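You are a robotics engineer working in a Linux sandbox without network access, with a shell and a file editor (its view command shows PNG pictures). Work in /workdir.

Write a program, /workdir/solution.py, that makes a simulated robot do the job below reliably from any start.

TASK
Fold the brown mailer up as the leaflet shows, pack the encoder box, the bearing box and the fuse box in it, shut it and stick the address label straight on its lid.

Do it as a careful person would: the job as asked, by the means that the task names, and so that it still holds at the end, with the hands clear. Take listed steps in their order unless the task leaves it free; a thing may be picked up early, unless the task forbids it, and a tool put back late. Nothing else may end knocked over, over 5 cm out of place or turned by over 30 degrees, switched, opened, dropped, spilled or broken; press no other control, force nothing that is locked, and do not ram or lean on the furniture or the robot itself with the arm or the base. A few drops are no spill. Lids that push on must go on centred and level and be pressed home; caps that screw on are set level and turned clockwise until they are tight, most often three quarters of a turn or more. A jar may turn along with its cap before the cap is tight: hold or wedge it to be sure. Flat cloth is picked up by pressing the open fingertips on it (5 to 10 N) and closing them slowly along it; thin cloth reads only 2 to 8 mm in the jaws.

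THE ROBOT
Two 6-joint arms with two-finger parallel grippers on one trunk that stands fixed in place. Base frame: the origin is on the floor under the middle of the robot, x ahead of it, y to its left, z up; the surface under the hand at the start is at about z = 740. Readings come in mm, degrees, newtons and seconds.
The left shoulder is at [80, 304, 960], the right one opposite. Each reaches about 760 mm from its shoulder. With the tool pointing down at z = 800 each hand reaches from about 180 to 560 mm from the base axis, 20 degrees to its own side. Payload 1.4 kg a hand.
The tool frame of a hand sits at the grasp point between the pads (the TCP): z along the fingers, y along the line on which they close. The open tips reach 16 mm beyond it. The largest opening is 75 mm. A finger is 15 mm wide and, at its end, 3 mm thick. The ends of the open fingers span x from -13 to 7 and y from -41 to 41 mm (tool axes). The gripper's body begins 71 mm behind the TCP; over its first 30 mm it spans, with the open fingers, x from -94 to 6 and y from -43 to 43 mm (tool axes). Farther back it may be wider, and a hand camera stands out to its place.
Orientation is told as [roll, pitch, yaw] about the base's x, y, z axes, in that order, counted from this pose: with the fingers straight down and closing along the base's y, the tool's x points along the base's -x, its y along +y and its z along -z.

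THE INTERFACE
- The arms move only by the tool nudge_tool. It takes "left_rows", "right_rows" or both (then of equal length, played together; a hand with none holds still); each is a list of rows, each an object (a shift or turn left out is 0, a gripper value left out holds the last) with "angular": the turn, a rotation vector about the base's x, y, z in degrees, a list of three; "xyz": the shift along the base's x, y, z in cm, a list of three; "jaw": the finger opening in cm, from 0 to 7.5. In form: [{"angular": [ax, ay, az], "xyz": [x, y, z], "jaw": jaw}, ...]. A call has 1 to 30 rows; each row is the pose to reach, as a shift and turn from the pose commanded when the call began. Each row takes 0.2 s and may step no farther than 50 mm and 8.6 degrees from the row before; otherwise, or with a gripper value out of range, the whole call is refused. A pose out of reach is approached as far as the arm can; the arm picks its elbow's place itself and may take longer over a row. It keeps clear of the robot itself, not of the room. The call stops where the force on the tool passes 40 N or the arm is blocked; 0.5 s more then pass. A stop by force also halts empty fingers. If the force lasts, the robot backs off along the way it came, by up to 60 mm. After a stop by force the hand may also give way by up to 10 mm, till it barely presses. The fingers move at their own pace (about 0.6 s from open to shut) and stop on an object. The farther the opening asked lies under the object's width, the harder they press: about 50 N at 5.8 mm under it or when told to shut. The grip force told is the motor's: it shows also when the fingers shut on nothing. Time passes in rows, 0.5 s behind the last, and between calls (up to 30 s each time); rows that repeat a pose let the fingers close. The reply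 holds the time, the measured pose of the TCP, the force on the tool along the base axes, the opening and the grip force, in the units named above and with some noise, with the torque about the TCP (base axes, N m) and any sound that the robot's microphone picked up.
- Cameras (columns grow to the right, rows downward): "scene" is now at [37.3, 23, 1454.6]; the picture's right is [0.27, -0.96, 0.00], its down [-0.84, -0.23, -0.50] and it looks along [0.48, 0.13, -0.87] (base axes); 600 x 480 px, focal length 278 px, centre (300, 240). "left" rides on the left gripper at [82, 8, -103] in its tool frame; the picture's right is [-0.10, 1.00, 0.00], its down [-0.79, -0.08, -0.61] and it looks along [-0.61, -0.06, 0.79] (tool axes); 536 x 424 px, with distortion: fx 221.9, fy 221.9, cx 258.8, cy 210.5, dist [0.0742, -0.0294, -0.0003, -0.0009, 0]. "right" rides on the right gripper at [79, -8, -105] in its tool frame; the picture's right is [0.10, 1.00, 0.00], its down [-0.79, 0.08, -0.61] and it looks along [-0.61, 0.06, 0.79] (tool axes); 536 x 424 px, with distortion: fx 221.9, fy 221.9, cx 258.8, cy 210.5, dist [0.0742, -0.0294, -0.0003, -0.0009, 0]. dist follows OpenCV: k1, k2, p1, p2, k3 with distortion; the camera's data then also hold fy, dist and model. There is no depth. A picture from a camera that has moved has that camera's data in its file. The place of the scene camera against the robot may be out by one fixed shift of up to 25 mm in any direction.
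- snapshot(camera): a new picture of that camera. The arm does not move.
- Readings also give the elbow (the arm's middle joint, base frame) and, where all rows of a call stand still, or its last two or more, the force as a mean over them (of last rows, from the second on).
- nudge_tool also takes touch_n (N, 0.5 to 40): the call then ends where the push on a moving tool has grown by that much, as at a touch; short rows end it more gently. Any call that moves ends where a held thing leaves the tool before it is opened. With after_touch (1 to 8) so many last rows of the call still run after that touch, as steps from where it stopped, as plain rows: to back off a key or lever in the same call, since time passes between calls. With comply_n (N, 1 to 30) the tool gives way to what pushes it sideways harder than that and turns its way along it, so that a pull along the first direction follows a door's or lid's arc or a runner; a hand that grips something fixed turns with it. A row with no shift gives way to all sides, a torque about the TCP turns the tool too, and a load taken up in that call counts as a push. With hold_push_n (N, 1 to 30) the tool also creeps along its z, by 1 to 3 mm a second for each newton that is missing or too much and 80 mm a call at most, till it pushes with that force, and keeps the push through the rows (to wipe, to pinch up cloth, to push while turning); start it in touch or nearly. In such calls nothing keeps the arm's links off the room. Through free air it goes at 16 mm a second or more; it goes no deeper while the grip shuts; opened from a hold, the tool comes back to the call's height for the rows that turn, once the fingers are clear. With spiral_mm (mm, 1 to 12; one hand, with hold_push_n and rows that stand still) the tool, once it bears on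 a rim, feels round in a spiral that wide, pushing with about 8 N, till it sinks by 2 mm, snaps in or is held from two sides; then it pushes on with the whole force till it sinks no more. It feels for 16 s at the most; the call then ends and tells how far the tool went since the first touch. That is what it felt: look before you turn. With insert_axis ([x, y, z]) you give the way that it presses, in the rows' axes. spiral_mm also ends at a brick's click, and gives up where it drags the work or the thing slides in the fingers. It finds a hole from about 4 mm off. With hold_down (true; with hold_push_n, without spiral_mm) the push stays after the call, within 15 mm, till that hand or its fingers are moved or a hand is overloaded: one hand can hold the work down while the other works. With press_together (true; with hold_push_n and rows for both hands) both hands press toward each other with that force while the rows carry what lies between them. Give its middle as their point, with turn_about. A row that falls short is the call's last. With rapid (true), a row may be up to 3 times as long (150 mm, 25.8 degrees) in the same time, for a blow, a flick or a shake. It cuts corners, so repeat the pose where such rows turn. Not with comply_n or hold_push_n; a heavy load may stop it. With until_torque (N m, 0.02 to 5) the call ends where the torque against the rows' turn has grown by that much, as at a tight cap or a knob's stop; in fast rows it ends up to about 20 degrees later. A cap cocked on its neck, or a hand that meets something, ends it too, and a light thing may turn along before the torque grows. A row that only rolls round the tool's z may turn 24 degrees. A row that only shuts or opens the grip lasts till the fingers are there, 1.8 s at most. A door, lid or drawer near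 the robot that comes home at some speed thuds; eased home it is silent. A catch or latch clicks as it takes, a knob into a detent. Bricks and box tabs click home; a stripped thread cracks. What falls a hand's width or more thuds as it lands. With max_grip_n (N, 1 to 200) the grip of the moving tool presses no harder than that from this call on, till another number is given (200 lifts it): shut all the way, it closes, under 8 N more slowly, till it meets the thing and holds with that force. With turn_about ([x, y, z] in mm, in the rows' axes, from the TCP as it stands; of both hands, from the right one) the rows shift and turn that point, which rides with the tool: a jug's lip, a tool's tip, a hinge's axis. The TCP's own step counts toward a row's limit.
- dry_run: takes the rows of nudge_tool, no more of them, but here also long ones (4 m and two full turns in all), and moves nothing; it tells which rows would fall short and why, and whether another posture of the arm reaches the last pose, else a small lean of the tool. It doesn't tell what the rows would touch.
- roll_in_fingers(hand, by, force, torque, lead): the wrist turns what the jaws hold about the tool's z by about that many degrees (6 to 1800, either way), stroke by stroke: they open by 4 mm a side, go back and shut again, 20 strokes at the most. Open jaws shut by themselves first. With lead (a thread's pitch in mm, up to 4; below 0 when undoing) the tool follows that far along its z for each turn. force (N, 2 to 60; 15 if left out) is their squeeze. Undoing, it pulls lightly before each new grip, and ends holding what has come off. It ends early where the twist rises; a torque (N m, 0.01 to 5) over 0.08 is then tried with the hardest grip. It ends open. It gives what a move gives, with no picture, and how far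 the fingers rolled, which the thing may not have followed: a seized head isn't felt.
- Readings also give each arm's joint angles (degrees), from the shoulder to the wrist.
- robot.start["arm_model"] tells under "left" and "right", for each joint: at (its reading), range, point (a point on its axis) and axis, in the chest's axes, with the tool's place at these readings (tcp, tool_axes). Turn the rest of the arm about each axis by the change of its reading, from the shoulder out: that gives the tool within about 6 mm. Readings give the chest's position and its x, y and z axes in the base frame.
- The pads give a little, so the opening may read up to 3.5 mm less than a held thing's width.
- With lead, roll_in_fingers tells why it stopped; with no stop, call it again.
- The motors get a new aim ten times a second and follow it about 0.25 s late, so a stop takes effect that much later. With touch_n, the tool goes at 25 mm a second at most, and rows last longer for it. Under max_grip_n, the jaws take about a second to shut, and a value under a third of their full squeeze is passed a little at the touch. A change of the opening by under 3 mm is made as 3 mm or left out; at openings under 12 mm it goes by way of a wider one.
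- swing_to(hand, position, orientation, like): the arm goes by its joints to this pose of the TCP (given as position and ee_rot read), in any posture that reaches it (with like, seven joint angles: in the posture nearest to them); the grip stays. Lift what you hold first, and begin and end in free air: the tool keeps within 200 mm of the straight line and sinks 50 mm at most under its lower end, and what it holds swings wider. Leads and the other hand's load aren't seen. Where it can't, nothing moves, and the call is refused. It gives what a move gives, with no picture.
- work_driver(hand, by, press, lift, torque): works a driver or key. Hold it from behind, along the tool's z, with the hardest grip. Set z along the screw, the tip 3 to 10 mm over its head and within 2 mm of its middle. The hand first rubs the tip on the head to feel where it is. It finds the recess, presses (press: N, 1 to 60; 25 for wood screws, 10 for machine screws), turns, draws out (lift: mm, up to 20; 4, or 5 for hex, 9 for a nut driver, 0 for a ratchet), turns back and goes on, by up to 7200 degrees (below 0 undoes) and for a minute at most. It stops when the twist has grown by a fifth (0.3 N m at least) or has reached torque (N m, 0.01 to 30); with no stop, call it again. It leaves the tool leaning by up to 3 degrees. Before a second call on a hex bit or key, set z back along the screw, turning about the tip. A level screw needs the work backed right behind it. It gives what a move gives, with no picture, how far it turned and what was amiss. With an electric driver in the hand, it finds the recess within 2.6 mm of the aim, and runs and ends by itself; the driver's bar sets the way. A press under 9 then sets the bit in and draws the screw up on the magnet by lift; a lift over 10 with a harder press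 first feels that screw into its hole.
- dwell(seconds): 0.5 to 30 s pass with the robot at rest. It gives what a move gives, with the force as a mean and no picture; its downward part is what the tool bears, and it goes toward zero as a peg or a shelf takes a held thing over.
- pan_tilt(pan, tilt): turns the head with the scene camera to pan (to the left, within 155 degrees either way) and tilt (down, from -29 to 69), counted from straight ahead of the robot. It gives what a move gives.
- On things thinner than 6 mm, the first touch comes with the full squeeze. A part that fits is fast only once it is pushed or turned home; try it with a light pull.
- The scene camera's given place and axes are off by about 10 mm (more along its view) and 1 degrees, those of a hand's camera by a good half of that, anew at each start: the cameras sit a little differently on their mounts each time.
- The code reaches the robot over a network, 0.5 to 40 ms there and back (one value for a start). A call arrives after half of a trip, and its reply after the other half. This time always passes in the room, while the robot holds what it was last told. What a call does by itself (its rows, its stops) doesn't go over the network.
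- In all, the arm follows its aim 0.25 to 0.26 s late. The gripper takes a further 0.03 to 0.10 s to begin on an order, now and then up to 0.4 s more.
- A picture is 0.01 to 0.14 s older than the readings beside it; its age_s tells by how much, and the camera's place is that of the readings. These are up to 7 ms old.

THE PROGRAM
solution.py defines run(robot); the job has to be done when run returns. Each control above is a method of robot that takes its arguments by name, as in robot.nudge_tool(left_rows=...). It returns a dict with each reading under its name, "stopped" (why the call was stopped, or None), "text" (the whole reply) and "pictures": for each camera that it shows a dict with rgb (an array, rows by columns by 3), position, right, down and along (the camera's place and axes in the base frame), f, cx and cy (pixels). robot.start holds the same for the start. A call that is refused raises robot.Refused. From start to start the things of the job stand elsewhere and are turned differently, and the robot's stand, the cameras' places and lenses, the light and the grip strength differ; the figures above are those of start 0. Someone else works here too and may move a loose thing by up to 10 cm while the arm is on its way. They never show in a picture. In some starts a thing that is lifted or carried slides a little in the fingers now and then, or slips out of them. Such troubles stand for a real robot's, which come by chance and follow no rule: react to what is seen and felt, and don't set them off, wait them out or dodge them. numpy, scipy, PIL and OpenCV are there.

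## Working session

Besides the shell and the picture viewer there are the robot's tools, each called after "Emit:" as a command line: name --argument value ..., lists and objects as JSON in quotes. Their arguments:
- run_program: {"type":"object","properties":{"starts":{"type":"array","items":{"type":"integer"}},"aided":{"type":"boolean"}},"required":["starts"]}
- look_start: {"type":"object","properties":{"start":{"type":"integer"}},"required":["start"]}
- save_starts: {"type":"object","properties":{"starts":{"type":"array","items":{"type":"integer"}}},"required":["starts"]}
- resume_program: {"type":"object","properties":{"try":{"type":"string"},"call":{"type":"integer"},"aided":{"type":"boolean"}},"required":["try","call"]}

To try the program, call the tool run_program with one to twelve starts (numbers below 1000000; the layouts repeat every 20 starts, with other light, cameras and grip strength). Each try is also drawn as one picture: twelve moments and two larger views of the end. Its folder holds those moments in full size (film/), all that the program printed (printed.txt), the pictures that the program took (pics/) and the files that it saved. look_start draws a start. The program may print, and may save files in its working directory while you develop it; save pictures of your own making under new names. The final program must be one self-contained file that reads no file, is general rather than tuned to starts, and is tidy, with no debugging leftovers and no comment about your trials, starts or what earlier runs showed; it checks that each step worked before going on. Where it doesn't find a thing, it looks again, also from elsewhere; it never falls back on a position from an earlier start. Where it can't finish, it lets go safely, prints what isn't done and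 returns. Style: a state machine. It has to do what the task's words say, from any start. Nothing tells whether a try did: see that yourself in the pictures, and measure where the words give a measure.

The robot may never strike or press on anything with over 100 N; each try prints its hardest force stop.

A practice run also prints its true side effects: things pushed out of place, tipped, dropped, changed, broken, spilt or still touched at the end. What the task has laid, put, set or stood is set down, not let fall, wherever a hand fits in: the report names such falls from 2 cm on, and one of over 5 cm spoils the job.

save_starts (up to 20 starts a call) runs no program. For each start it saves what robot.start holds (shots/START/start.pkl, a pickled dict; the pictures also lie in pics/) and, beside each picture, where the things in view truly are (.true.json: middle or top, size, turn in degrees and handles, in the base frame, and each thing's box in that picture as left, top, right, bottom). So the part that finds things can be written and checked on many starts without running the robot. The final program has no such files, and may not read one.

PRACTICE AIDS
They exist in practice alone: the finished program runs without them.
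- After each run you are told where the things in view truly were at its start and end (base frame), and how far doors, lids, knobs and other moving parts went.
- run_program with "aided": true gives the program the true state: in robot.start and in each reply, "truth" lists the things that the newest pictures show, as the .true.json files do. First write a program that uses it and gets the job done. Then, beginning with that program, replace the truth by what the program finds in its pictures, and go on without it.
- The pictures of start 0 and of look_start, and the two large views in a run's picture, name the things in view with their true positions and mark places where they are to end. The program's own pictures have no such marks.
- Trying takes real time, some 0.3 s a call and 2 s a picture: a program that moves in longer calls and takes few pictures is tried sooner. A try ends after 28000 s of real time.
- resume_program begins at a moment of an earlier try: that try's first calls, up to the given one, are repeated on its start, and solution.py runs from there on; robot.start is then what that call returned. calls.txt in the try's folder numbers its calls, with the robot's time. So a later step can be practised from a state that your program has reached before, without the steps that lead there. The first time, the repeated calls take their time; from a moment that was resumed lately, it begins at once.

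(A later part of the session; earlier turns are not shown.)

Emit:
resume_program --try "089_start4" --call 32 --aided true

```text
start 4: the program ran to its end; ended at 103 s after 34 calls; force stops 0; side effects: none; picture: runs/092_start4/film.png
truly, at the start (base frame, mm): brown mailer middle [381.0, 39.0, 741.0], turned -94.0 degrees; encoder box middle [578.0, 373.0, 748.0], turned 28.0 degrees; brown mailer inside top [385.0, 39.0, 743.0], turned -94.0 degrees; bearing box middle [576.0, 457.0, 748.0], turned 180.0 degrees; fuse box middle [517.0, 258.0, 748.0], turned -120.0 degrees; address label middle [377.0, -287.0, 815.0], turned -67.0 degrees; label feeder middle [420.0, -268.0, 777.0], turned -67.0 degrees; brown mailer right inner wall middle [368.0, -165.0, 741.0], turned to -0.0 degrees (shut 90.0, open 0.0); brown mailer right wall top middle [371.0, -126.0, 741.0], turned to -0.0 degrees (shut 90.0, open 0.0); brown mailer right outer wall middle [373.0, -86.0, 741.0], turned to -0.0 degrees (shut 90.0, open 0.0); brown mailer right front ear middle [293.0, -61.0, 741.0], turned to -0.0 degrees (shut 90.0, open 0.0); brown mailer right back ear middle [456.0, -71.0, 741.0], turned to 0.0 degrees (shut 90.0, open 0.0); brown mailer left inner wall middle [394.0, 242.0, 741.0], turned to -0.0 degrees (shut 90.0, open 0.0); brown mailer right lid wing middle [537.0, -74.0, 741.0], turned to 0.0 degrees (shut 90.0, open 0.0)
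truly, at the end (base frame, mm): brown mailer middle [365.0, 8.0, 742.0], turned -3.0 degrees; encoder box middle [578.0, 373.0, 748.0], turned 28.0 degrees; brown mailer inside top [365.0, 12.0, 743.0], turned -3.0 degrees; bearing box middle [576.0, 457.0, 748.0], turned 180.0 degrees; fuse box middle [293.0, 559.0, 748.0], turned -154.0 degrees; brown mailer tuck flap middle [376.0, 249.0, 751.0], turned to 17.5 degrees (shut 90.0, open 0.0); brown mailer lid middle [372.0, 173.0, 742.0], turned to -0.1 degrees (shut 90.0, open 0.0); brown mailer back wall middle [369.0, 91.0, 742.0], turned to 0.0 degrees (shut 90.0, open 0.0); brown mailer left lid wing middle [269.0, 176.0, 742.0], turned to 0.2 degrees (shut 90.0, open 0.0); brown mailer left back ear middle [263.0, 95.0, 742.0], turned to 0.3 degrees (shut 90.0, open 0.0); brown mailer right lid wing middle [476.0, 166.0, 742.0], turned to 0.3 degrees (shut 90.0, open 0.0); brown mailer right back ear middle [474.0, 84.0, 742.0], turned to 0.5 degrees (shut 90.0, open 0.0); brown mailer left outer wall middle [240.0, 14.0, 742.0], turned to -0.0 degrees (shut 90.0, open 0.0); brown mailer right outer wall middle [489.0, 2.0, 742.0], turned to 0.0 degrees (shut 90.0, open 0.0); brown mailer left wall top middle [200.0, 16.0, 742.0], turned to 0.1 degrees (shut 90.0, open 0.0); brown mailer front wall middle [361.0, -74.0, 742.0], turned to 0.0 degrees (shut 90.0, open 0.0)
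truly, parts that move: brown mailer right inner wall turns from 90 (shut) to 0 (open) degrees: -0 at the start, -0 to 0.3 on the way, 0.2 at the end; brown mailer right wall top turns from 90 (shut) to 0 (open) degrees: -0 at the start, -0 to 0.6 on the way, 0.1 at the end; brown mailer right outer wall turns from 90 (shut) to 0 (open) degrees: -0 at the start, -0 to 0.1 on the way, 0 at the end; brown mailer right front ear turns from 90 (shut) to 0 (open) degrees: -0 at the start, -0 to 0.3 on the way, 0.2 at the end; brown mailer right back ear turns from 90 (shut) to 0 (open) degrees: 0 at the start, 0 to 0.5 on the way, 0.5 at the end; brown mailer left inner wall turns from 90 (shut) to 0 (open) degrees: -0 at the start, -0 to 0.1 on the way, 0.1 at the end; brown mailer right lid wing turns from 90 (shut) to 0 (open) degrees: 0 at the start, 0 to 0.3 on the way, 0.3 at the end; brown mailer left wall top turns from 90 (shut) to 0 (open) degrees: -0 at the start, -0 to 0.6 on the way, 0.1 at the end
restored /workdir/runs/089_start4/ck_32_cal.pkl 3.9
[34] pick: l[-229.1  119.5   -2.6] e[-1.1 -0.8 -2.6] w75 M[381.  39. -94.] 
[35] pick: l[-229.2  117.7   -4.2] e[-1.1 -2.5 -4.2] w48 M[381.  39. -94.] 
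[36] pick: l[-228.3  118.2   -3.4] e[-0.4 -2.1 -3.4] w42 M[381.  39. -94.] 
picked fuse box 41.5 14.8
[37] pick: l[-228.6  123.    61.3] e[-0.6  2.4  1.3] w42 M[381.  39. -94.] 
[38] put: l[-514.1 -119.5   -1.9] e[-0.  -2.3  0.1] w42 M[381.  39. -94.] 
[39] put: l[-515.1 -115.3   61.2] e[-0.9  1.8  1.2] w56 M[381.  39. -94.] 
M[363.  36. -79.] 
M[364.  18. -19.] 
M[364.  13.  -3.] 
## dragged M[364.  13.  -3.] 
== checkpoint dragged: call 56 t=86.0
[58] enter: l[-15.1 249.8  11.9] e[-0.1  1.5 -1.4] w70 M[364.  13.  -3.] 
[59] crack: l[-14.  240.9   0.7] e[ 1.1  1.6 -0.5] w70 M[364.  10.  -3.] 
[60] crack: l[-15.7 242.8  -1.4] e[-0.4 -1.   0.2] w70 M[364.   7.  -3.] 
[61] crack: l[-15.9 244.    0.1] e[-0.6  2.3 -0.3] w64 M[364.   7.  -3.] T=2
[62] crack: l[-17.4 235.1  23.6] e[-1.8 -0.4  2.3] w63 M[364.   7.  -3.] T=43
[63] crack: l[-16.1 234.9  22.5] e[-0.6 -0.1  1.6] w63 M[364.   7.  -3.] 
[64] crack: l[-12.9 249.2  63.2] e[3.2 1.6 1.6] w66 M[365.   8.  -3.] T=18
## tc M[365.   8.  -3.] T=18
== checkpoint tc: call 65 t=100.6
call cut short: None ['right hand out of reach, approached as far as the arm can: row 8 (row 8: the arm would meet the other arm; short by 16.0 mm and 2.0 degrees)']
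[66] reach: r[-17.2 121.6  93.1] e[0. 0. 0.] w0 M[365.   8.  -3.] 
aborted
```

```bash
cd /workdir && ls && wc -l src/*.py expbase.py old/expbase1.py
```

```text
__pycache__
cal1.pkl
cal1.py
cal2.py
cal3.pkl
cal3.py
cal4.py
cal5.py
cam.py
exp.py
expbase.py
fit0.py
kin.py
lay.py
lib0.py
mk.sh
old
p.sh
pics
runs
shots
solution.py
src
start0
t1.py
t2.py
v
vt.py
  162 src/a_geom.py
  210 src/b_motion.py
   89 src/c_camera.py
  172 src/d_mailer.py
   44 src/dev.py
  142 src/e_fit.py
  170 src/f_work.py
   66 src/g_plan.py
  102 expbase.py
  518 old/expbase1.py
 1675 total
```

```bash
cd /workdir && cat src/a_geom.py src/b_motion.py
```

```text
import copy
import re

import cv2
import numpy as np
from scipy.optimize import least_squares
from scipy.spatial.transform import Rotation

X, Y, Z = np.eye(3)
SIDES = ("left", "right")


# ------------------------------------------------------------------ geometry

def unit(v):
    v = np.asarray(v, float)
    return v / np.linalg.norm(v, axis=-1, keepdims=True)


def turn(rotvec):
    """Matrix of a rotation vector in degrees."""
    return cv2.Rodrigues(np.radians(np.asarray(rotvec, float)))[0]


def rotvec(R):
    return Rotation.from_matrix(R).as_rotvec(degrees=True)


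def wrap(deg, period=360.0):
    return (deg + period / 2) % period - period / 2


def cosd(deg):
    return np.cos(np.radians(deg))


def sind(deg):
    return np.sin(np.radians(deg))


class Pose:
    """A rigid frame: origin p (mm) and axes R (columns)."""

    def __init__(self, p=(0, 0, 0), R=np.eye(3)):
        self.p = np.array(p, float)
        self.R = np.array(R, float)

    def __mul__(self, other):
        return Pose(self.p + self.R @ other.p, self.R @ other.R)

    def __call__(self, points):
        return np.asarray(points, float) @ self.R.T + self.p

    def inv(self):
        return Pose(-self.R.T @ self.p, self.R.T)

    def shifted(self, shift):
        return Pose(self.p + shift, self.R)

    def nudged(self, six):
        return Pose(self.p + six[:3], turn(six[3:6]) @ self.R)

    def minus(self, other):
        return np.r_[self.p - other.p, rotvec(self.R @ other.R.T)]

    def toward(self, other, share):
        return self.nudged(other.minus(self) * share)

    @property
    def yaw(self):
        return np.degrees(np.arctan2(self.R[1, 0], self.R[0, 0]))


def flat_pose(x, y, z, yaw):
    return Pose((x, y, z), turn(Z * yaw))


FINGERS_DOWN = np.diag([-1.0, 1.0, -1.0])


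def from_rpy(rpy):
    return Rotation.from_euler("xyz", rpy, degrees=True).as_matrix() @ FINGERS_DOWN


def tool_axes(along, camera_side):
    """Tool axes with the fingers along one direction and the camera toward another."""
    z = unit(along)
    y = unit(np.cross(z, camera_side))
    return np.column_stack([np.cross(y, z), y, z])


# ---------------------------------------------------------------- kinematics

JOINT_MIN = np.array([-148, -88, 15, -88, 2, -118.0])
JOINT_MAX = np.array([173, 118, 175, 88, 178, 118.0])
UPPER_ARM, FOREARM, WRIST = 264.0, np.array([245.0, 0, 60]), 74.0
WRIST_TO_TCP = np.array([44.0, 0, 166.3])
TOOL_AT_ZERO = np.array([[0, 0, 1], [0, 1, 0], [-1, 0, 0.0]])


class Linkage:
    """One arm's kinematics; joint angles in degrees as the robot reads them."""

    def __init__(self, side):
        self.sign = 1 if side == "right" else -1
        self.root = np.array([60.0, -300.0 * self.sign, 960.0])

    def chain(self, q):
        """The tool's pose, and a point and the axis of each joint."""
        s = self.sign
        R1 = turn(Z * s * q[0])
        R2 = R1 @ turn(Y * q[1])
        R3 = R2 @ turn(Y * (q[2] - 90))
        R4 = R3 @ turn(Y * q[3])
        R5 = R4 @ turn(Z * s * (90 - q[4]))
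        R = R5 @ turn(X * s * q[5]) @ TOOL_AT_ZERO
        shoulder = self.root + 20 * R1[:, 0]
        elbow = shoulder + UPPER_ARM * R2[:, 2]
        bend = elbow + R3 @ FOREARM
        wrist = bend + WRIST * R4[:, 0]
        points = np.array([self.root, shoulder, elbow, bend, wrist, wrist])
        axes = np.array([s * Z, R1[:, 1], R1[:, 1], R1[:, 1], -s * R4[:, 2], s * R5[:, 0]])
        return Pose(wrist + R @ WRIST_TO_TCP, R), points, axes

    def forward(self, q):
        return self.chain(q)[0]

    def inverse(self, pose):
        """Joint angles for a pose, or a stack of poses; beyond reach the elbow's angle comes out under its limit."""
        x, y, up = np.moveaxis(pose.p - pose.R @ WRIST_TO_TCP - self.root, -1, 0)
        azimuth = np.degrees(np.arctan2(y, x))
        along, across = pose.R[..., 2], pose.R[..., 0]
        ahead = lambda v: v[..., 0] * cosd(azimuth) + v[..., 1] * sind(azimuth)
        aside = lambda v: v[..., 1] * cosd(azimuth) - v[..., 0] * sind(azimuth)
        swing = np.degrees(np.arcsin(np.clip(aside(along), -1, 1)))
        pitch = wrap(np.degrees(np.arctan2(-along[..., 2], ahead(along))) - 90) + 90
        out = np.hypot(x, y) - 20 - WRIST * cosd(pitch)
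        up = up + WRIST * sind(pitch)
        fore = np.linalg.norm(FOREARM)
        c = (out ** 2 + up ** 2 - UPPER_ARM ** 2 - fore ** 2) / (2 * UPPER_ARM * fore)
        bend = np.arccos(np.clip(c, -1, 1))
        q2 = np.degrees(np.arctan2(out, up) - np.arctan2(fore * np.sin(bend), UPPER_ARM + fore * np.cos(bend)))
        q3 = np.degrees(bend + np.arctan2(FOREARM[2], FOREARM[0]))
        forward = ahead(across) * cosd(pitch) - across[..., 2] * sind(pitch)
        upward = ahead(across) * sind(pitch) + across[..., 2] * cosd(pitch)
        roll = np.degrees(np.arctan2(aside(across) * cosd(swing) - forward * sind(swing), -upward))
        s = self.sign
        return np.stack([s * azimuth, q2, q3 - 100 * np.maximum(c - 1, 0), pitch - q2 - q3 + 90, 90 - s * swing, s * roll], -1)

    def jacobian(self, q):
        """Metres of the TCP per radian of each joint."""
        pose, points, axes = self.chain(q)
        return np.cross(axes, (pose.p - points) / 1000).T


def hand_parts(width):
    """The hand as convex clouds of points in its tool's axes: two fingers, body, wrist and camera."""
    block = lambda xs, ys, zs: np.array([(x, y, z) for x in xs for y in ys for z in zs], float)
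    finger = np.vstack([block((-9, 7), (0, 3), (16,)), block((-32, 7), (0, 6), (-14,)), block((-75, 7), (0, 25), (-53, -70))])
    return [(finger + Y * width / 2) * [1, s, 1] for s in (-1, 1)] + [
        block((-94, -44, 8), (-55, 0, 55), (-60, -101)), block((-80, -8), (-36, 36), (-101, -200)),
        block((60, 110), (-30, 30), (-90, -135))]

# -------------------------------------------------------------------- motion

PLAY = np.array([0.42, 0.6, 0.95, 1.27, 1.03, 0.82])     # degrees by which friction holds each joint back
PLAY_PER_LOAD = np.array([0.0, 0.1, 0.0, 0.0, 0.0, 0.0])
DROOP = np.array([0.0, -0.25, -0.08, 0.0, 0.0, 0.0])
STIFFNESS = np.array([80.0, 80, 80, 10, 10, 10])         # N m per radian
BACKLASH = np.array([0.18, 0.01, 0.0, 0.02, 0.06, 0.03])
FLEX = 0.07                                              # the links' give, as a share of the motors'
SAG = np.array([0.0, 0.06, 0.03, 0.35, 0.5, 0.1])        # degrees per N m of the arm's own weight
MASSES = np.array([1.5, 1.0, 0.45, 0.4, 0.75])
ROW_MM, ROW_DEG, MAX_ROWS = 48.0, 8.3, 30

# What calibration finds for each arm: joint offsets, the shift and turn of its root, those of its camera.
USUAL_ERRORS = np.r_[np.zeros(10), -0.93, np.zeros(7)]
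ERROR_SPREAD = np.r_[1, 0.4, 0.4, 4, 2, 4, 15, 8, 8, 0.25, 0.25, 0.25, 5, 5, 5, 0.5, 0.5, 0.5]


class Step:
    """One row of a hand's path: true pose, opening (mm) and the force (N) to press with."""

    def __init__(self, pose, jaw=None, push=None):
        self.pose, self.jaw, self.push = pose, jaw, np.zeros(3) if push is None else push


class Arm:
    def __init__(self, side, reading):
        self.side = side
        self.link = Linkage(side)
        self.errors = USUAL_ERRORS.copy()
        self.read(reading)
        self.command = self.link.forward(self.q)
        self.mount = self.command.inv() * View(reading["pictures"][side]).pose
        self.cast = None
        self.heading = np.zeros(6)
        self.goal = self.pose
        self.jaw = self.width

    def read(self, reading):
        get = lambda name: reading[f"{self.side}_{name}"]
        self.q = self.link.inverse(Pose(get("position"), from_rpy(get("ee_rot"))))
        self.force = np.array(get("ft_force"))
        self.width = get("grip_width")
        self.squeeze = get("gripper_force")

    def weight(self, q):
        """The torque (N m) of the arm's own weight at each joint."""
        pose, points, axes = self.link.chain(q)
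        centres = np.vstack([(points[1:5] + points[2:]) / 2, pose([-35, 0, -95])])
        torques = np.cross((centres - points[:, None]) / 1000, -9.81 * Z) @ axes[..., None]
        return np.triu(torques[..., 0], -1) @ MASSES

    def root(self, errors):
        R = turn(errors[9:12])
        return Pose(self.link.root + errors[6:9] - R @ self.link.root, R)

    def tool(self, joints, errors):
        return self.root(errors) * self.link.forward(joints + errors[:6])

    def camera(self, joints, errors):
        return self.tool(joints, errors) * self.mount.nudged(errors[12:])

    @property
    def joints(self):
        """The joint readings with what the gears and links give way."""
        lead = self.link.inverse(self.command) - self.q
        return self.q + SAG * self.weight(self.q) - BACKLASH * np.clip(lead / PLAY, -1, 1) - FLEX * lead

    @property
    def pose(self):
        return self.tool(self.joints, self.errors)

    def joints_for(self, pose):
        q = self.link.inverse(self.root(self.errors).inv() * pose) - self.errors[:6]
        return q - SAG * self.weight(q)

    def margin(self, pose):
        """Degrees left to the nearest joint limit, for a pose or a stack of poses; below zero it is out of reach."""
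        root = self.root(self.errors).inv()
        q = self.link.inverse(Pose(root(pose.p), root.R @ pose.R)) - self.errors[:6]
        return np.minimum(q - JOINT_MIN, JOINT_MAX - q).min(-1)

    def solids(self):
        """The hand and the forearm as convex clouds of points."""
        pose, points = self.pose, self.link.chain(self.q)[1]
        cube = np.array([(x, y, z) for x in (-1, 1) for y in (-1, 1) for z in (-1, 1)]) * 42
        links = [np.vstack([a + cube, b + cube]) for a, b in zip(points[1:4], points[2:5])]
        return [pose(part) for part in hand_parts(self.width)] + links

    def commands(self, steps):
        """Poses to command so that the joints, held back by friction, follow the steps."""
        q, poses = self.q.copy(), []
        for step in steps:
            wanted = self.joints_for(step.pose)
            moving = np.abs(wanted - q) > 0.2
            self.heading = np.where(moving, np.sign(wanted - q), 0.7 * self.heading)
            q = np.where(moving, wanted, q)
            torque = self.link.jacobian(wanted).T @ step.push
            play = PLAY + PLAY_PER_LOAD * np.abs(torque - self.weight(wanted))
            aim = wanted + DROOP + self.heading * BACKLASH + (1 + FLEX) * (self.heading * play + np.degrees(torque / STIFFNESS))
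            poses.append(self.link.forward(np.clip(aim, JOINT_MIN + 0.5, JOINT_MAX - 0.5)))
        return poses


def line(start, end, mm=40.0, deg=7.0, jaw=None, push=None):
    """Steps along a straight line."""
    d = end.minus(start)
    n = int(max(1, np.ceil(np.linalg.norm(d[:3]) / mm), np.ceil(np.linalg.norm(d[3:]) / deg)))
    return [Step(start.nudged(d * (i + 1) / n), jaw, push) for i in range(n)]


class Rig:
    """Both arms, moved by true poses."""

    def __init__(self, robot):
        self.robot = robot
        self.arms = {side: Arm(side, robot.start) for side in SIDES}
        self.left, self.right = self.arms["left"], self.arms["right"]
        self.reply = robot.start
        self.headroom = 850.0

    def take(self, reply):
        self.reply = reply
        for arm in self.arms.values():
            arm.read(reply)

    def play(self, paths, settle=0, **options):
        """Runs {arm: steps} together, the shorter path waiting at its end, then rests for some rows."""
        count = max(len(steps) for steps in paths.values()) + settle
        tracks = {}
        for arm, steps in paths.items():
            aims = list(zip(arm.commands(steps), (step.jaw for step in steps)))
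            tracks[arm] = [(arm.command, None)] + aims + aims[-1:] * (count - len(steps))
            arm.goal = steps[-1].pose
        rows = []
        for i in range(count):
            gaps = [track[i + 1][0].minus(track[i][0]) for track in tracks.values()]
            parts = int(max(max(np.linalg.norm(g[:3]) / ROW_MM, np.linalg.norm(g[3:]) / ROW_DEG) for g in gaps)) + 1
            for k in range(1, parts + 1):
                rows.append({arm: (track[i][0].toward(track[i + 1][0], k / parts), track[i + 1][1])
                             for arm, track in tracks.items()})
        while rows:
            done = self.send(rows[:MAX_ROWS], options)
            if not done:
                return False
            rows = self.bridge(rows[done:])
        return True

    def bridge(self, rows):
        """The rows, led in from where the hands are commanded now."""
        if not rows:
            return rows
        gaps = [pose.minus(arm.command) for arm, (pose, _) in rows[0].items()]
        parts = int(max(max(np.linalg.norm(g[:3]) / ROW_MM, np.linalg.norm(g[3:]) / ROW_DEG) for g in gaps)) + 1
        return [{arm: (arm.command.toward(pose, k / parts), None) for arm, (pose, _) in rows[0].items()}
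                for k in range(1, parts)] + rows

    def send(self, rows, options):
        """One call; returns how many rows are done, or 0 if it was stopped by anything but a giving grip."""
        arguments = dict(options)
        for arm in rows[0]:
            sent = arguments[f"{arm.side}_rows"] = []
            for row in rows:
                pose, jaw = row[arm]
                d = pose.minus(arm.command)
                sent.append({"xyz": (d[:3] / 10).tolist(), "angular": d[3:].tolist()})
                if jaw is not None:
                    sent[-1]["jaw"] = jaw / 10
                    arm.jaw = jaw
        self.take(self.robot.nudge_tool(**arguments))
        stop = self.reply["stopped"] or ""
        whole = not stop and "short" not in self.reply["text"]
        gave = re.search(r"row (\d+).*left the tool", stop)
        for arm in rows[0]:
            arm.command = rows[-1][arm][0] if whole else arm.link.forward(arm.q)
            if not whole and not gave:
                arm.goal = arm.pose
        if not whole:
            print("call cut short:", self.reply["stopped"], [t for t in self.reply["text"].split("\n") if "short" in t])
        return len(rows) if whole else max(int(gave.group(1)) - 1, 1) if gave else 0

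    def resync(self, arm):
        """After a stop the robot sets its own command: finds it again by rocking the joints in free air."""
        middle, misses = arm.link.inverse(arm.command), []
        for sway in (-2.5, 2.5):
            aim = middle + sway * np.array([0.5, -0.8, 1, -1, 1, 1])
            halfway = arm.command.toward(arm.link.forward(aim), 0.5)
            self.send([{arm: (pose, None)} for pose in [halfway] + [arm.link.forward(aim)] * 3], {})
            misses.append(arm.q + DROOP - aim)
        arm.command = arm.link.forward(aim + np.mean(misses, 0))
        arm.goal = arm.pose

    def go(self, arm, pose, settle=0, **how):
        return self.play({arm: line(arm.goal, pose, **how)}, settle)

    def reach(self, arm, pose, jaw=None):
        """Through free air to a pose: up, across and down."""
        start = arm.goal
        high = max(start.p[2], pose.p[2], self.headroom)
        over = [p.shifted(Z * (high - p.p[2])) for p in (start, pose)]
        self.play({arm: line(start, over[0]) + line(*over, jaw=jaw) + line(over[1], pose)})

    def look(self, arm):
        """A picture from a hand's camera, placed by the calibration, with the arms masked out."""
        view = View(self.robot.snapshot(camera=arm.side)["pictures"][arm.side], arm.cast)
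        view.pose, view.joints = arm.camera(arm.joints, arm.errors), arm.joints
        for other in self.arms.values():
            for solid in other.solids()[:3 if other is arm else None]:
                view.hide(solid, 5)
        return view
```

```bash
cd /workdir && cat src/c_camera.py src/d_mailer.py src/e_fit.py
```

```text
# ------------------------------------------------------------------- cameras

CARD_WARMTH = 0.28      # by how much log(red / blue) of the card exceeds the table's


def colour_cast(warmth, light):
    """The table's warmth in a picture that shows both the table and the card."""
    counts = np.histogram(warmth[light > np.percentile(light, 55)], np.arange(-0.3, 0.9, 0.01))[0]
    counts = np.convolve(counts, [1, 2, 3, 2, 1], "same").astype(float)
    shift = round(CARD_WARMTH * 100)
    return (counts[:-shift] * counts[shift:]).argmax() * 0.01 - 0.295


class View:
    """A picture with its lens and the pose of its camera."""

    def __init__(self, picture, cast=None):
        self.rgb = np.asarray(picture["rgb"])
        u, _, v = np.linalg.svd(np.column_stack([picture["right"], picture["down"], picture["along"]]))
        self.pose = Pose(picture["position"], u @ v)
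        self.f = np.array([picture["f"], picture.get("fy", picture["f"])], float)
        self.c = np.array([picture["cx"], picture["cy"]], float)
        self.dist = np.array(picture.get("dist", np.zeros(5)), float)
        self.soft = cv2.GaussianBlur(self.rgb.astype(np.float32), (0, 0), 0.8) + 1
        self.light = self.soft.mean(-1)
        self.warmth = np.log(self.soft[..., 0] / self.soft[..., 2])
        self.cast = float(colour_cast(self.warmth, self.light) if cast is None else cast)
        self.tint = (self.warmth - self.cast) / CARD_WARMTH         # 0 on the table, 1 on the card
        self.brown = self.soft[..., 0] - self.soft[..., 2] * float(np.exp(self.cast))
        self.shade = self.light / np.percentile(self.light, 85)
        self.open = np.ones_like(self.light)
        self.doubt = np.array([1.2] * 3 + [0.2] * 3)                # of the camera's pose: mm and degrees

    def hide(self, cloud, margin):
        """Marks the part of the picture that a convex thing covers."""
        ahead = (cloud - self.pose.p) @ self.pose.R[:, 2] > 5
        if ahead.sum() >= 3:
            hull = cv2.convexHull(np.clip(self.project(cloud[ahead]), -3000, 3000).astype(np.int32))
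            cv2.fillConvexPoly(self.open, hull, 0)
            cv2.polylines(self.open, [hull], True, 0, 2 * margin)

    def card(self):
        """At half size: 1 where the picture shows card, -1 where it shows something else, 0 where it cannot tell."""
        vote = np.clip(3 * self.tint - 1.5, -1, 1) * np.clip(self.shade * 6 - 0.8, 0, 1) * self.open
        vote[self.tint > 3.2] = 0
        return vote[::2, ::2]

    def at(self, pose):
        other = copy.copy(self)
        other.pose = pose
        return other

    def project(self, points):
        local = (np.asarray(points, float) - self.pose.p) @ self.pose.R
        depth = np.maximum(local[..., 2], 1.0)
        x, y = local[..., 0] / depth, local[..., 1] / depth
        r2 = np.minimum(x * x + y * y, 2.6)
        k1, k2, p1, p2, k3 = self.dist
        gain = 1 + r2 * (k1 + r2 * (k2 + r2 * k3))
        return np.stack([x * gain + 2 * p1 * x * y + p2 * (r2 + 2 * x * x),
                         y * gain + p1 * (r2 + 2 * y * y) + 2 * p2 * x * y], -1) * self.f + self.c

    def rays(self, pixels):
        pixels = np.asarray(pixels, float)
        lens = np.array([[self.f[0], 0, self.c[0]], [0, self.f[1], self.c[1]], [0, 0, 1]])
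        flat = cv2.undistortPointsIter(pixels.reshape(-1, 1, 2), lens, self.dist, None, None, (3, 30, 1e-6))
        flat = flat.reshape(pixels.shape)
        return np.concatenate([flat, np.ones_like(flat[..., :1])], -1) @ self.pose.R.T

    def on_level(self, pixels, z):
        rays = self.rays(pixels)
        return self.pose.p + rays * (z - self.pose.p[2]) / rays[..., 2:]

    def inside(self, pixels, border=3):
        height, width = self.light.shape
        return ((pixels >= border) & (pixels < [width - border, height - border])).all(-1)

    def sees(self, points, pixels):
        local = (points - self.pose.p) @ self.pose.R
        return self.inside(pixels) & (local[..., 2] > 0.55 * np.linalg.norm(local, axis=-1))


def sample(image, pixels, outside=np.nan):
    pixels = np.asarray(pixels, np.float32)
    grid = pixels if pixels.ndim == 3 else pixels[None]
    values = cv2.remap(image, grid[..., 0], grid[..., 1], cv2.INTER_LINEAR, borderValue=(outside,) * 4)
    return values if pixels.ndim == 3 else values[0]



# ---------------------------------------------------------------- the mailer
# Its frame lies in the middle of its floor's upper face: x along its length, y toward the lid.
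# Panels are drawn where they lie in the flat blank; -1 names its left side and +1 its right.

TABLE, CARD = 740.0, 3.0
HALF_DEPTH, HALF_LENGTH, WALL = 46.5, 88.2, 73.0
EAR_HINGE, WING_HINGE, INNER_HINGE, INNER_END = 85.0, 77.0, 168.1, 239.5
LID_HINGE, TUCK_HINGE = 119.4, 209.1
EAR = [(85, 49.7), (123, 49.7), (126.7, 53.5), (126.7, 102), (101.5, 116.5), (85, 117.7)]
WING = [(77, 122), (90, 124), (105, 130), (120, 140), (133, 153), (140.7, 161), (140.7, 180.5), (77, 202.5)]


class Panel:
    def __init__(self, name, parent, hinge, out, outline):
        self.name, self.parent = name, parent
        self.hinge = np.array([*hinge, -CARD / 2])
        self.out = np.array(out, float)
        self.outline = np.array(outline, float)
        if cv2.contourArea(self.outline.astype(np.float32), True) < 0:
            self.outline = self.outline[::-1]


def across(half):
    """An outline that is the same left and right."""
    return half + [(-x, y) for x, y in half[::-1]]


def side_panels(s):
    strip = lambda half: [(s * x, y) for x, y in half] + [(s * x, -y) for x, y in half[::-1]]
    return [
        Panel(("outer", s), "floor", (s * HALF_LENGTH, 0), s * X, strip([(88.2, 48), (161.5, 48)])),
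        Panel(("top", s), ("outer", s), (s * 161.2, 0), s * X, strip([(161.2, 44), (168.1, 43.7)])),
        Panel(("inner", s), ("top", s), (s * INNER_HINGE, 0), s * X,
              strip([(168.1, 43.6), (239.4, 41.1), (239.4, 9), (243, 7)])),
        Panel(("ear", s, -1), ("wall", -1), (s * EAR_HINGE, 0), s * X, [(s * x, -y) for x, y in EAR]),
        Panel(("ear", s, 1), ("wall", 1), (s * EAR_HINGE, 0), s * X, [(s * x, y) for x, y in EAR]),
        Panel(("wing", s), "lid", (s * WING_HINGE, 0), s * X, [(s * x, y) for x, y in WING])]


PANELS = [
    Panel("floor", None, (0, 0), X, across([(88.2, -46.5), (88.2, 46.5)])),
    Panel(("wall", -1), "floor", (0, -HALF_DEPTH), -Y, across([(85, -46.5), (85, -119), (11, -119), (8, -111), (1, -108)])),
    Panel(("wall", 1), "floor", (0, HALF_DEPTH), Y, across([(85, 46.5), (85, 119.4)])),
    Panel("lid", ("wall", 1), (0, LID_HINGE), Y, across([(77.4, 119.4), (77.4, 209.6)])),
    Panel("tuck", "lid", (0, TUCK_HINGE), Y, across([(72, 209.1), (71, 257), (69, 264), (64, 271), (57, 275)])),
] + side_panels(-1) + side_panels(1)
INDEX = {panel.name: i for i, panel in enumerate(PANELS)}


def rim_samples(spacing=4.0, phase=0.5):
    """Points on the panels' borders, the outward direction at each and the panel it belongs to."""
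    points, outward, owner = [], [], []
    for i, panel in enumerate(PANELS):
        for a, b in zip(panel.outline, np.roll(panel.outline, -1, 0)):
            n = int(np.linalg.norm(b - a) / spacing) + (phase == 0)
            for k in range(n):
                points.append([*(a + (b - a) * (k + phase) / n), -CARD / 2])
                outward.append(unit([b[1] - a[1], a[0] - b[0], 0]))
                owner.append(i)
    return np.array(points), np.array(outward), np.array(owner)


def panel_map():
    """For each half millimetre of the flat blank, the panel there, or -1."""
    chart = np.full((1200, 1200), -1, np.int16)
    for i, panel in enumerate(PANELS):
        cv2.fillPoly(chart, [np.round((panel.outline + 300) * 32).astype(np.int32)], i, shift=4)
    return chart


RIM, RIM_OUT, RIM_PANEL = rim_samples()
CORNERS, _, CORNER_PANEL = rim_samples(45.0, 0.0)
PANEL_MAP = panel_map()


class Mailer:
    """Where the mailer lies and how far each of its creases is bent."""

    def __init__(self, place, angles=None):
        self.place = np.array(place, float)
        self.angles = np.zeros(len(PANELS)) if angles is None else np.array(angles, float)
        self.pose = flat_pose(place[0], place[1], TABLE + CARD, place[2])
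        self.frames = [self.pose]
        for panel, angle in zip(PANELS[1:], self.angles[1:]):
            R = turn(np.array([panel.out[1], -panel.out[0], 0]) * angle)
            self.frames.append(self.frames[INDEX[panel.parent]] * Pose(panel.hinge - R @ panel.hinge, R))
        self.origins = np.array([frame.p for frame in self.frames])
        self.axes = np.array([frame.R for frame in self.frames])

    def __getitem__(self, name):
        return self.angles[INDEX[name]]

    def frame(self, name):
        return self.frames[INDEX[name]]

    def bent(self, changes):
        angles = self.angles.copy()
        for name, angle in changes.items():
            angles[INDEX[name]] = angle
        return Mailer(self.place, angles)

    def locate(self, points, owners):
        return self.origins[owners] + np.einsum("nij,nj->ni", self.axes[owners], points)

    def changed(self, change):
        return Mailer(self.place + change[:3], self.angles + change[3:])

    def silhouette(self, view):
        """The pixels that it covers, at half size."""
        mask = np.zeros_like(view.light[::2, ::2], np.uint8)
        pixels = np.round(np.clip(view.project(self.locate(CORNERS, CORNER_PANEL)), -4000, 4000) * 8).astype(np.int32)
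        for i in range(len(PANELS)):
            cv2.fillPoly(mask, [pixels[CORNER_PANEL == i]], 1, shift=4)
        return mask > 0

    def covers(self, eye, rays, faces=(0, -CARD)):
        """Which rays from the eye meet the card."""
        start = np.einsum("pij,pi->pj", self.axes, eye - self.origins)[:, None]
        way = rays @ self.axes
        hit = np.zeros(len(rays), bool)
        for z in faces:
            reach = (z - start[..., 2]) / (way[..., 2] + 1e-9)
            cell = np.clip((start[..., :2] + way[..., :2] * reach[..., None] + 300) * 2 + 0.5, 0, 1199).astype(int)
            hit |= ((PANEL_MAP[cell[..., 1], cell[..., 0]] == np.arange(len(PANELS))[:, None]) & (reach > 0)).any(0)
        return hit


class Contour:
    """The points at which a view should see the card against something else."""

    def __init__(self, view, mailer):
        axes = mailer.axes[RIM_PANEL]
        eye = np.einsum("nij,ni->nj", axes, view.pose.p - mailer.origins[RIM_PANEL]) - RIM
        face = -np.sign(eye[:, 2] * (eye * RIM_OUT).sum(1))
        points = RIM + Z * face[:, None] * CARD / 2
        world = mailer.locate(points, RIM_PANEL)
        pixels = view.project(world)
        tangent = view.project(mailer.locate(points + np.cross(Z, RIM_OUT), RIM_PANEL)) - pixels
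        normal = unit(np.c_[-tangent[:, 1], tangent[:, 0]] + 1e-9)
        inward = view.project(mailer.locate(points - 0.2 * RIM_OUT - Z * face[:, None] * 0.2, RIM_PANEL)) - pixels
        normal *= -np.sign((normal * inward).sum(1, keepdims=True))
        keep = np.nonzero(view.sees(world, pixels) & (np.linalg.norm(tangent, axis=1) > 0.12))[0]
        for gap in (2.0, 5.0):
            if len(keep):
                keep = keep[~mailer.covers(view.pose.p, view.rays(pixels[keep] + gap * normal[keep]))]
        self.index, self.points, self.owners = keep, points[keep], RIM_PANEL[keep]
        self.pixels, self.normal = pixels[keep], normal[keep]
        self.weight = np.minimum(np.linalg.norm(tangent[keep], axis=1), 1) ** 0.5

    def select(self, chosen):
        for name, values in list(vars(self).items()):
            setattr(self, name, values[chosen])
        return self

    def match(self, view, reach):
        """Moves each pixel to the nearby border of the card's colour, and drops those that find none."""
        offsets = np.arange(-reach - 2, reach + 2.01, 0.5)
        strips = self.pixels[:, None] + self.normal[:, None] * offsets[:, None]
        brown, tint, shade, free = (sample(image, strips, 0) for image in (view.brown, view.tint, view.shade, view.open))
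        step = brown[:, :-6] - brown[:, 6:]
        strength = np.clip(tint[:, :-8], 0, 1) - np.clip(tint[:, 8:], 0, 1)
        strength[(np.minimum(free[:, 8:], free[:, :-8]) < 1) | (shade[:, 8:] < 0.3)] = 0
        best = (strength * (1 - 0.3 * (offsets[4:-4] / (reach + 1)) ** 2)).argmax(1)
        step = np.where(np.abs(np.arange(step.shape[1]) - 1 - best[:, None]) <= 4, step, 0)
        weight = np.maximum(step - 0.7 * step.max(1, keepdims=True), 0) + 1e-9
        self.pixels = self.pixels + self.normal * ((weight * offsets[3:-3]).sum(1) / weight.sum(1))[:, None]
        return self.select(strength[np.arange(len(best)), best] > 0.4)

    def misses(self, view, mailer):
        return ((view.project(mailer.locate(self.points, self.owners)) - self.pixels) * self.normal).sum(1)


# ------------------------------------------------- fitting it to the pictures

PIXEL_NOISE = 2.0       # of one border point, allowing for the errors that its neighbours share


def doubts(shift=0.0, yaw=0.0, angles=()):
    """The spread of the mailer's place and of the named creases' angles."""
    doubt = np.r_[shift, shift, yaw, np.zeros(len(PANELS))]
    for name in angles:
        doubt[3 + INDEX[name]] = angles[name]
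    return doubt


def slopes(function, x, step=0.05):
    value = function(x)
    return value, np.column_stack([(function(x + step * way) - value) / step for way in np.eye(len(x))])


def robust_step(misses, J, x, spread, scale):
    """The change of x that best removes the misses, outliers aside, and the information it rests on."""
    change = np.zeros(len(x))
    for _ in range(6):
        weight = 1 / (1 + ((misses + J @ change) / scale) ** 2)
        information = J.T @ (J * weight[:, None])
        change = -np.linalg.solve(information + np.diag(spread ** -2.0), J.T @ (misses * weight) + x / spread ** 2)
    return change, information


class Fit:
    """Lays the mailer onto some views, each unknown held near its guess by its spread."""

    def __init__(self, views, guess, doubt):
        self.given, self.guess, self.free = views, guess, np.nonzero(doubt)[0]
        self.spread = np.concatenate([doubt[self.free]] + [view.doubt for view in views])
        self.x = np.zeros(len(self.spread))
        self.search()
        for reach in (9, 6, 4, 3):
            self.refine(reach)
        self.mailer, self.views = self.state(self.x)

    def state(self, x):
        change = np.zeros(3 + len(PANELS))
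        change[self.free] = x[:len(self.free)]
        nudges = x[len(self.free):].reshape(-1, 6)
        return self.guess.changed(change), [v.at(v.pose.nudged(six)) for v, six in zip(self.given, nudges)]

    def search(self):
        """Tries the doubtful unknowns one by one for the silhouette that holds the most card."""
        votes = [view.card() for view in self.given]

        def score(x):
            mailer, views = self.state(x)
            held = sum(vote[mailer.silhouette(view)].sum() for vote, view in zip(votes, views))
            return held - 5 * ((x / self.spread) ** 2).sum()

        best = score(self.x)
        for share in (0.8, 0.4, 0.2, 0.1):
            for i in np.nonzero(self.spread * share > 0.7)[0]:
                tries = [self.x + np.eye(len(self.x))[i] * self.spread[i] * share * k for k in (-3, -2, -1, 1, 2, 3)]
                scores = [score(x) for x in tries]
                if max(scores) > best:
                    best, self.x = max(scores), tries[int(np.argmax(scores))]

    def refine(self, reach):
        mailer, views = self.state(self.x)
        expected = [Contour(view, mailer) for view in views]
        self.expected = sum(len(c.index) for c in expected)
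        self.contours = [c.match(view, reach) for c, view in zip(expected, views)]

        def misses(x):
            mailer, views = self.state(x)
            return np.concatenate([c.misses(v, mailer) * c.weight for c, v in zip(self.contours, views)]) / PIXEL_NOISE

        value, J = slopes(misses, self.x)
        change, self.information = robust_step(value, J, self.x, self.spread, reach / 4 / PIXEL_NOISE)
        self.x = self.x + change
        self.agreeing = int((np.abs(value + J @ change) * PIXEL_NOISE < 1).sum())

    def spread_left(self):
        """How uncertain the mailer's place and angles still are."""
        variance = np.diag(np.linalg.inv(self.information + np.diag(self.spread ** -2.0)))
        left = np.zeros(3 + len(PANELS))
        left[self.free] = np.sqrt(variance[:len(self.free)])
        return left


# --------------------------------------------------------------- calibration

FINGER_CORNERS = np.array([[5.1, -39.6, 16], [5.1, 39.6, 16]])      # the open fingers' points as their camera sees them


def find_fingertip(view, near):
    """The pixel of a dark finger's point near an expected pixel, or NaN."""
    x0, y0 = np.round(near).astype(int) - [30, 35]
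    patch = cv2.resize(view.light[y0:y0 + 75, x0:x0 + 60], None, fx=4, fy=4, interpolation=cv2.INTER_CUBIC)
    dark, bright = np.percentile(patch[-40:], 15), np.percentile(patch[:60], 50)
    labels = cv2.connectedComponents((patch < (dark + bright) / 2).astype(np.uint8))[1]
    roots = labels[-1][labels[-1] > 0]
    if bright > 1.8 * dark and len(roots):
        ys, xs = np.nonzero(labels == np.bincount(roots).argmax())
        top = ys.min()
        if top >= 4 and np.ptp(xs[ys < top + 30]) <= 70:
            return (np.array([xs[ys < top + 8].mean(), top - 0.5]) + 0.5) / 4 - 0.5 + [x0, y0]
    return np.full(2, np.nan)


class Sighting:
    """Where a hand's camera was against the flat blank, and how well the picture tells it."""

    def __init__(self, arm, view, blank):
        self.arm, self.joints, self.view = arm, view.joints, view
        fit = Fit([view], blank, doubts())
        self.camera, self.agreeing = blank.pose.inv() * fit.views[0].pose, fit.agreeing
        spread = np.linalg.inv(fit.information + 1e-4 * np.eye(6)) + np.diag([0.3] * 3 + [0.06] * 3) ** 2
        self.weight = np.linalg.cholesky(np.linalg.inv(spread)).T
        expected = view.at(arm.mount.nudged(arm.errors[12:])).project(FINGER_CORNERS)
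        self.tips = np.array([find_fingertip(view, pixel) for pixel in expected])

    def misses(self, errors, blank):
        tips = self.view.at(self.arm.mount.nudged(errors[12:])).project(FINGER_CORNERS) - self.tips
        pose = self.arm.camera(self.joints, errors).minus(blank.pose * self.camera)
        return np.r_[self.weight @ pose, np.nan_to_num(tips).ravel() / 1.5]


def calibrate(arms, sightings, blank):
    """Sets the arms' errors to agree with the sightings; returns the blank's place and the typical miss."""
    spread = np.r_[30, 30, 10, np.tile(ERROR_SPREAD, len(arms))]
    errors = lambda x: dict(zip(arms, x[3:].reshape(len(arms), -1) + USUAL_ERRORS))

    def misses(x):
        placed, each = Mailer(blank.place + x[:3]), errors(x)
        return np.concatenate([s.misses(each[s.arm], placed) for s in sightings])

    x = np.zeros(len(spread))
    for scale in (50, 10, 3, 2):
        value, J = slopes(misses, x)
        x = x + robust_step(value, J, x, spread, scale)[0]
    for arm in arms:
        arm.errors = errors(x)[arm]
    return Mailer(blank.place + x[:3]), float(np.median(np.abs(misses(x).reshape(-1, 10)[:, :6])))
```

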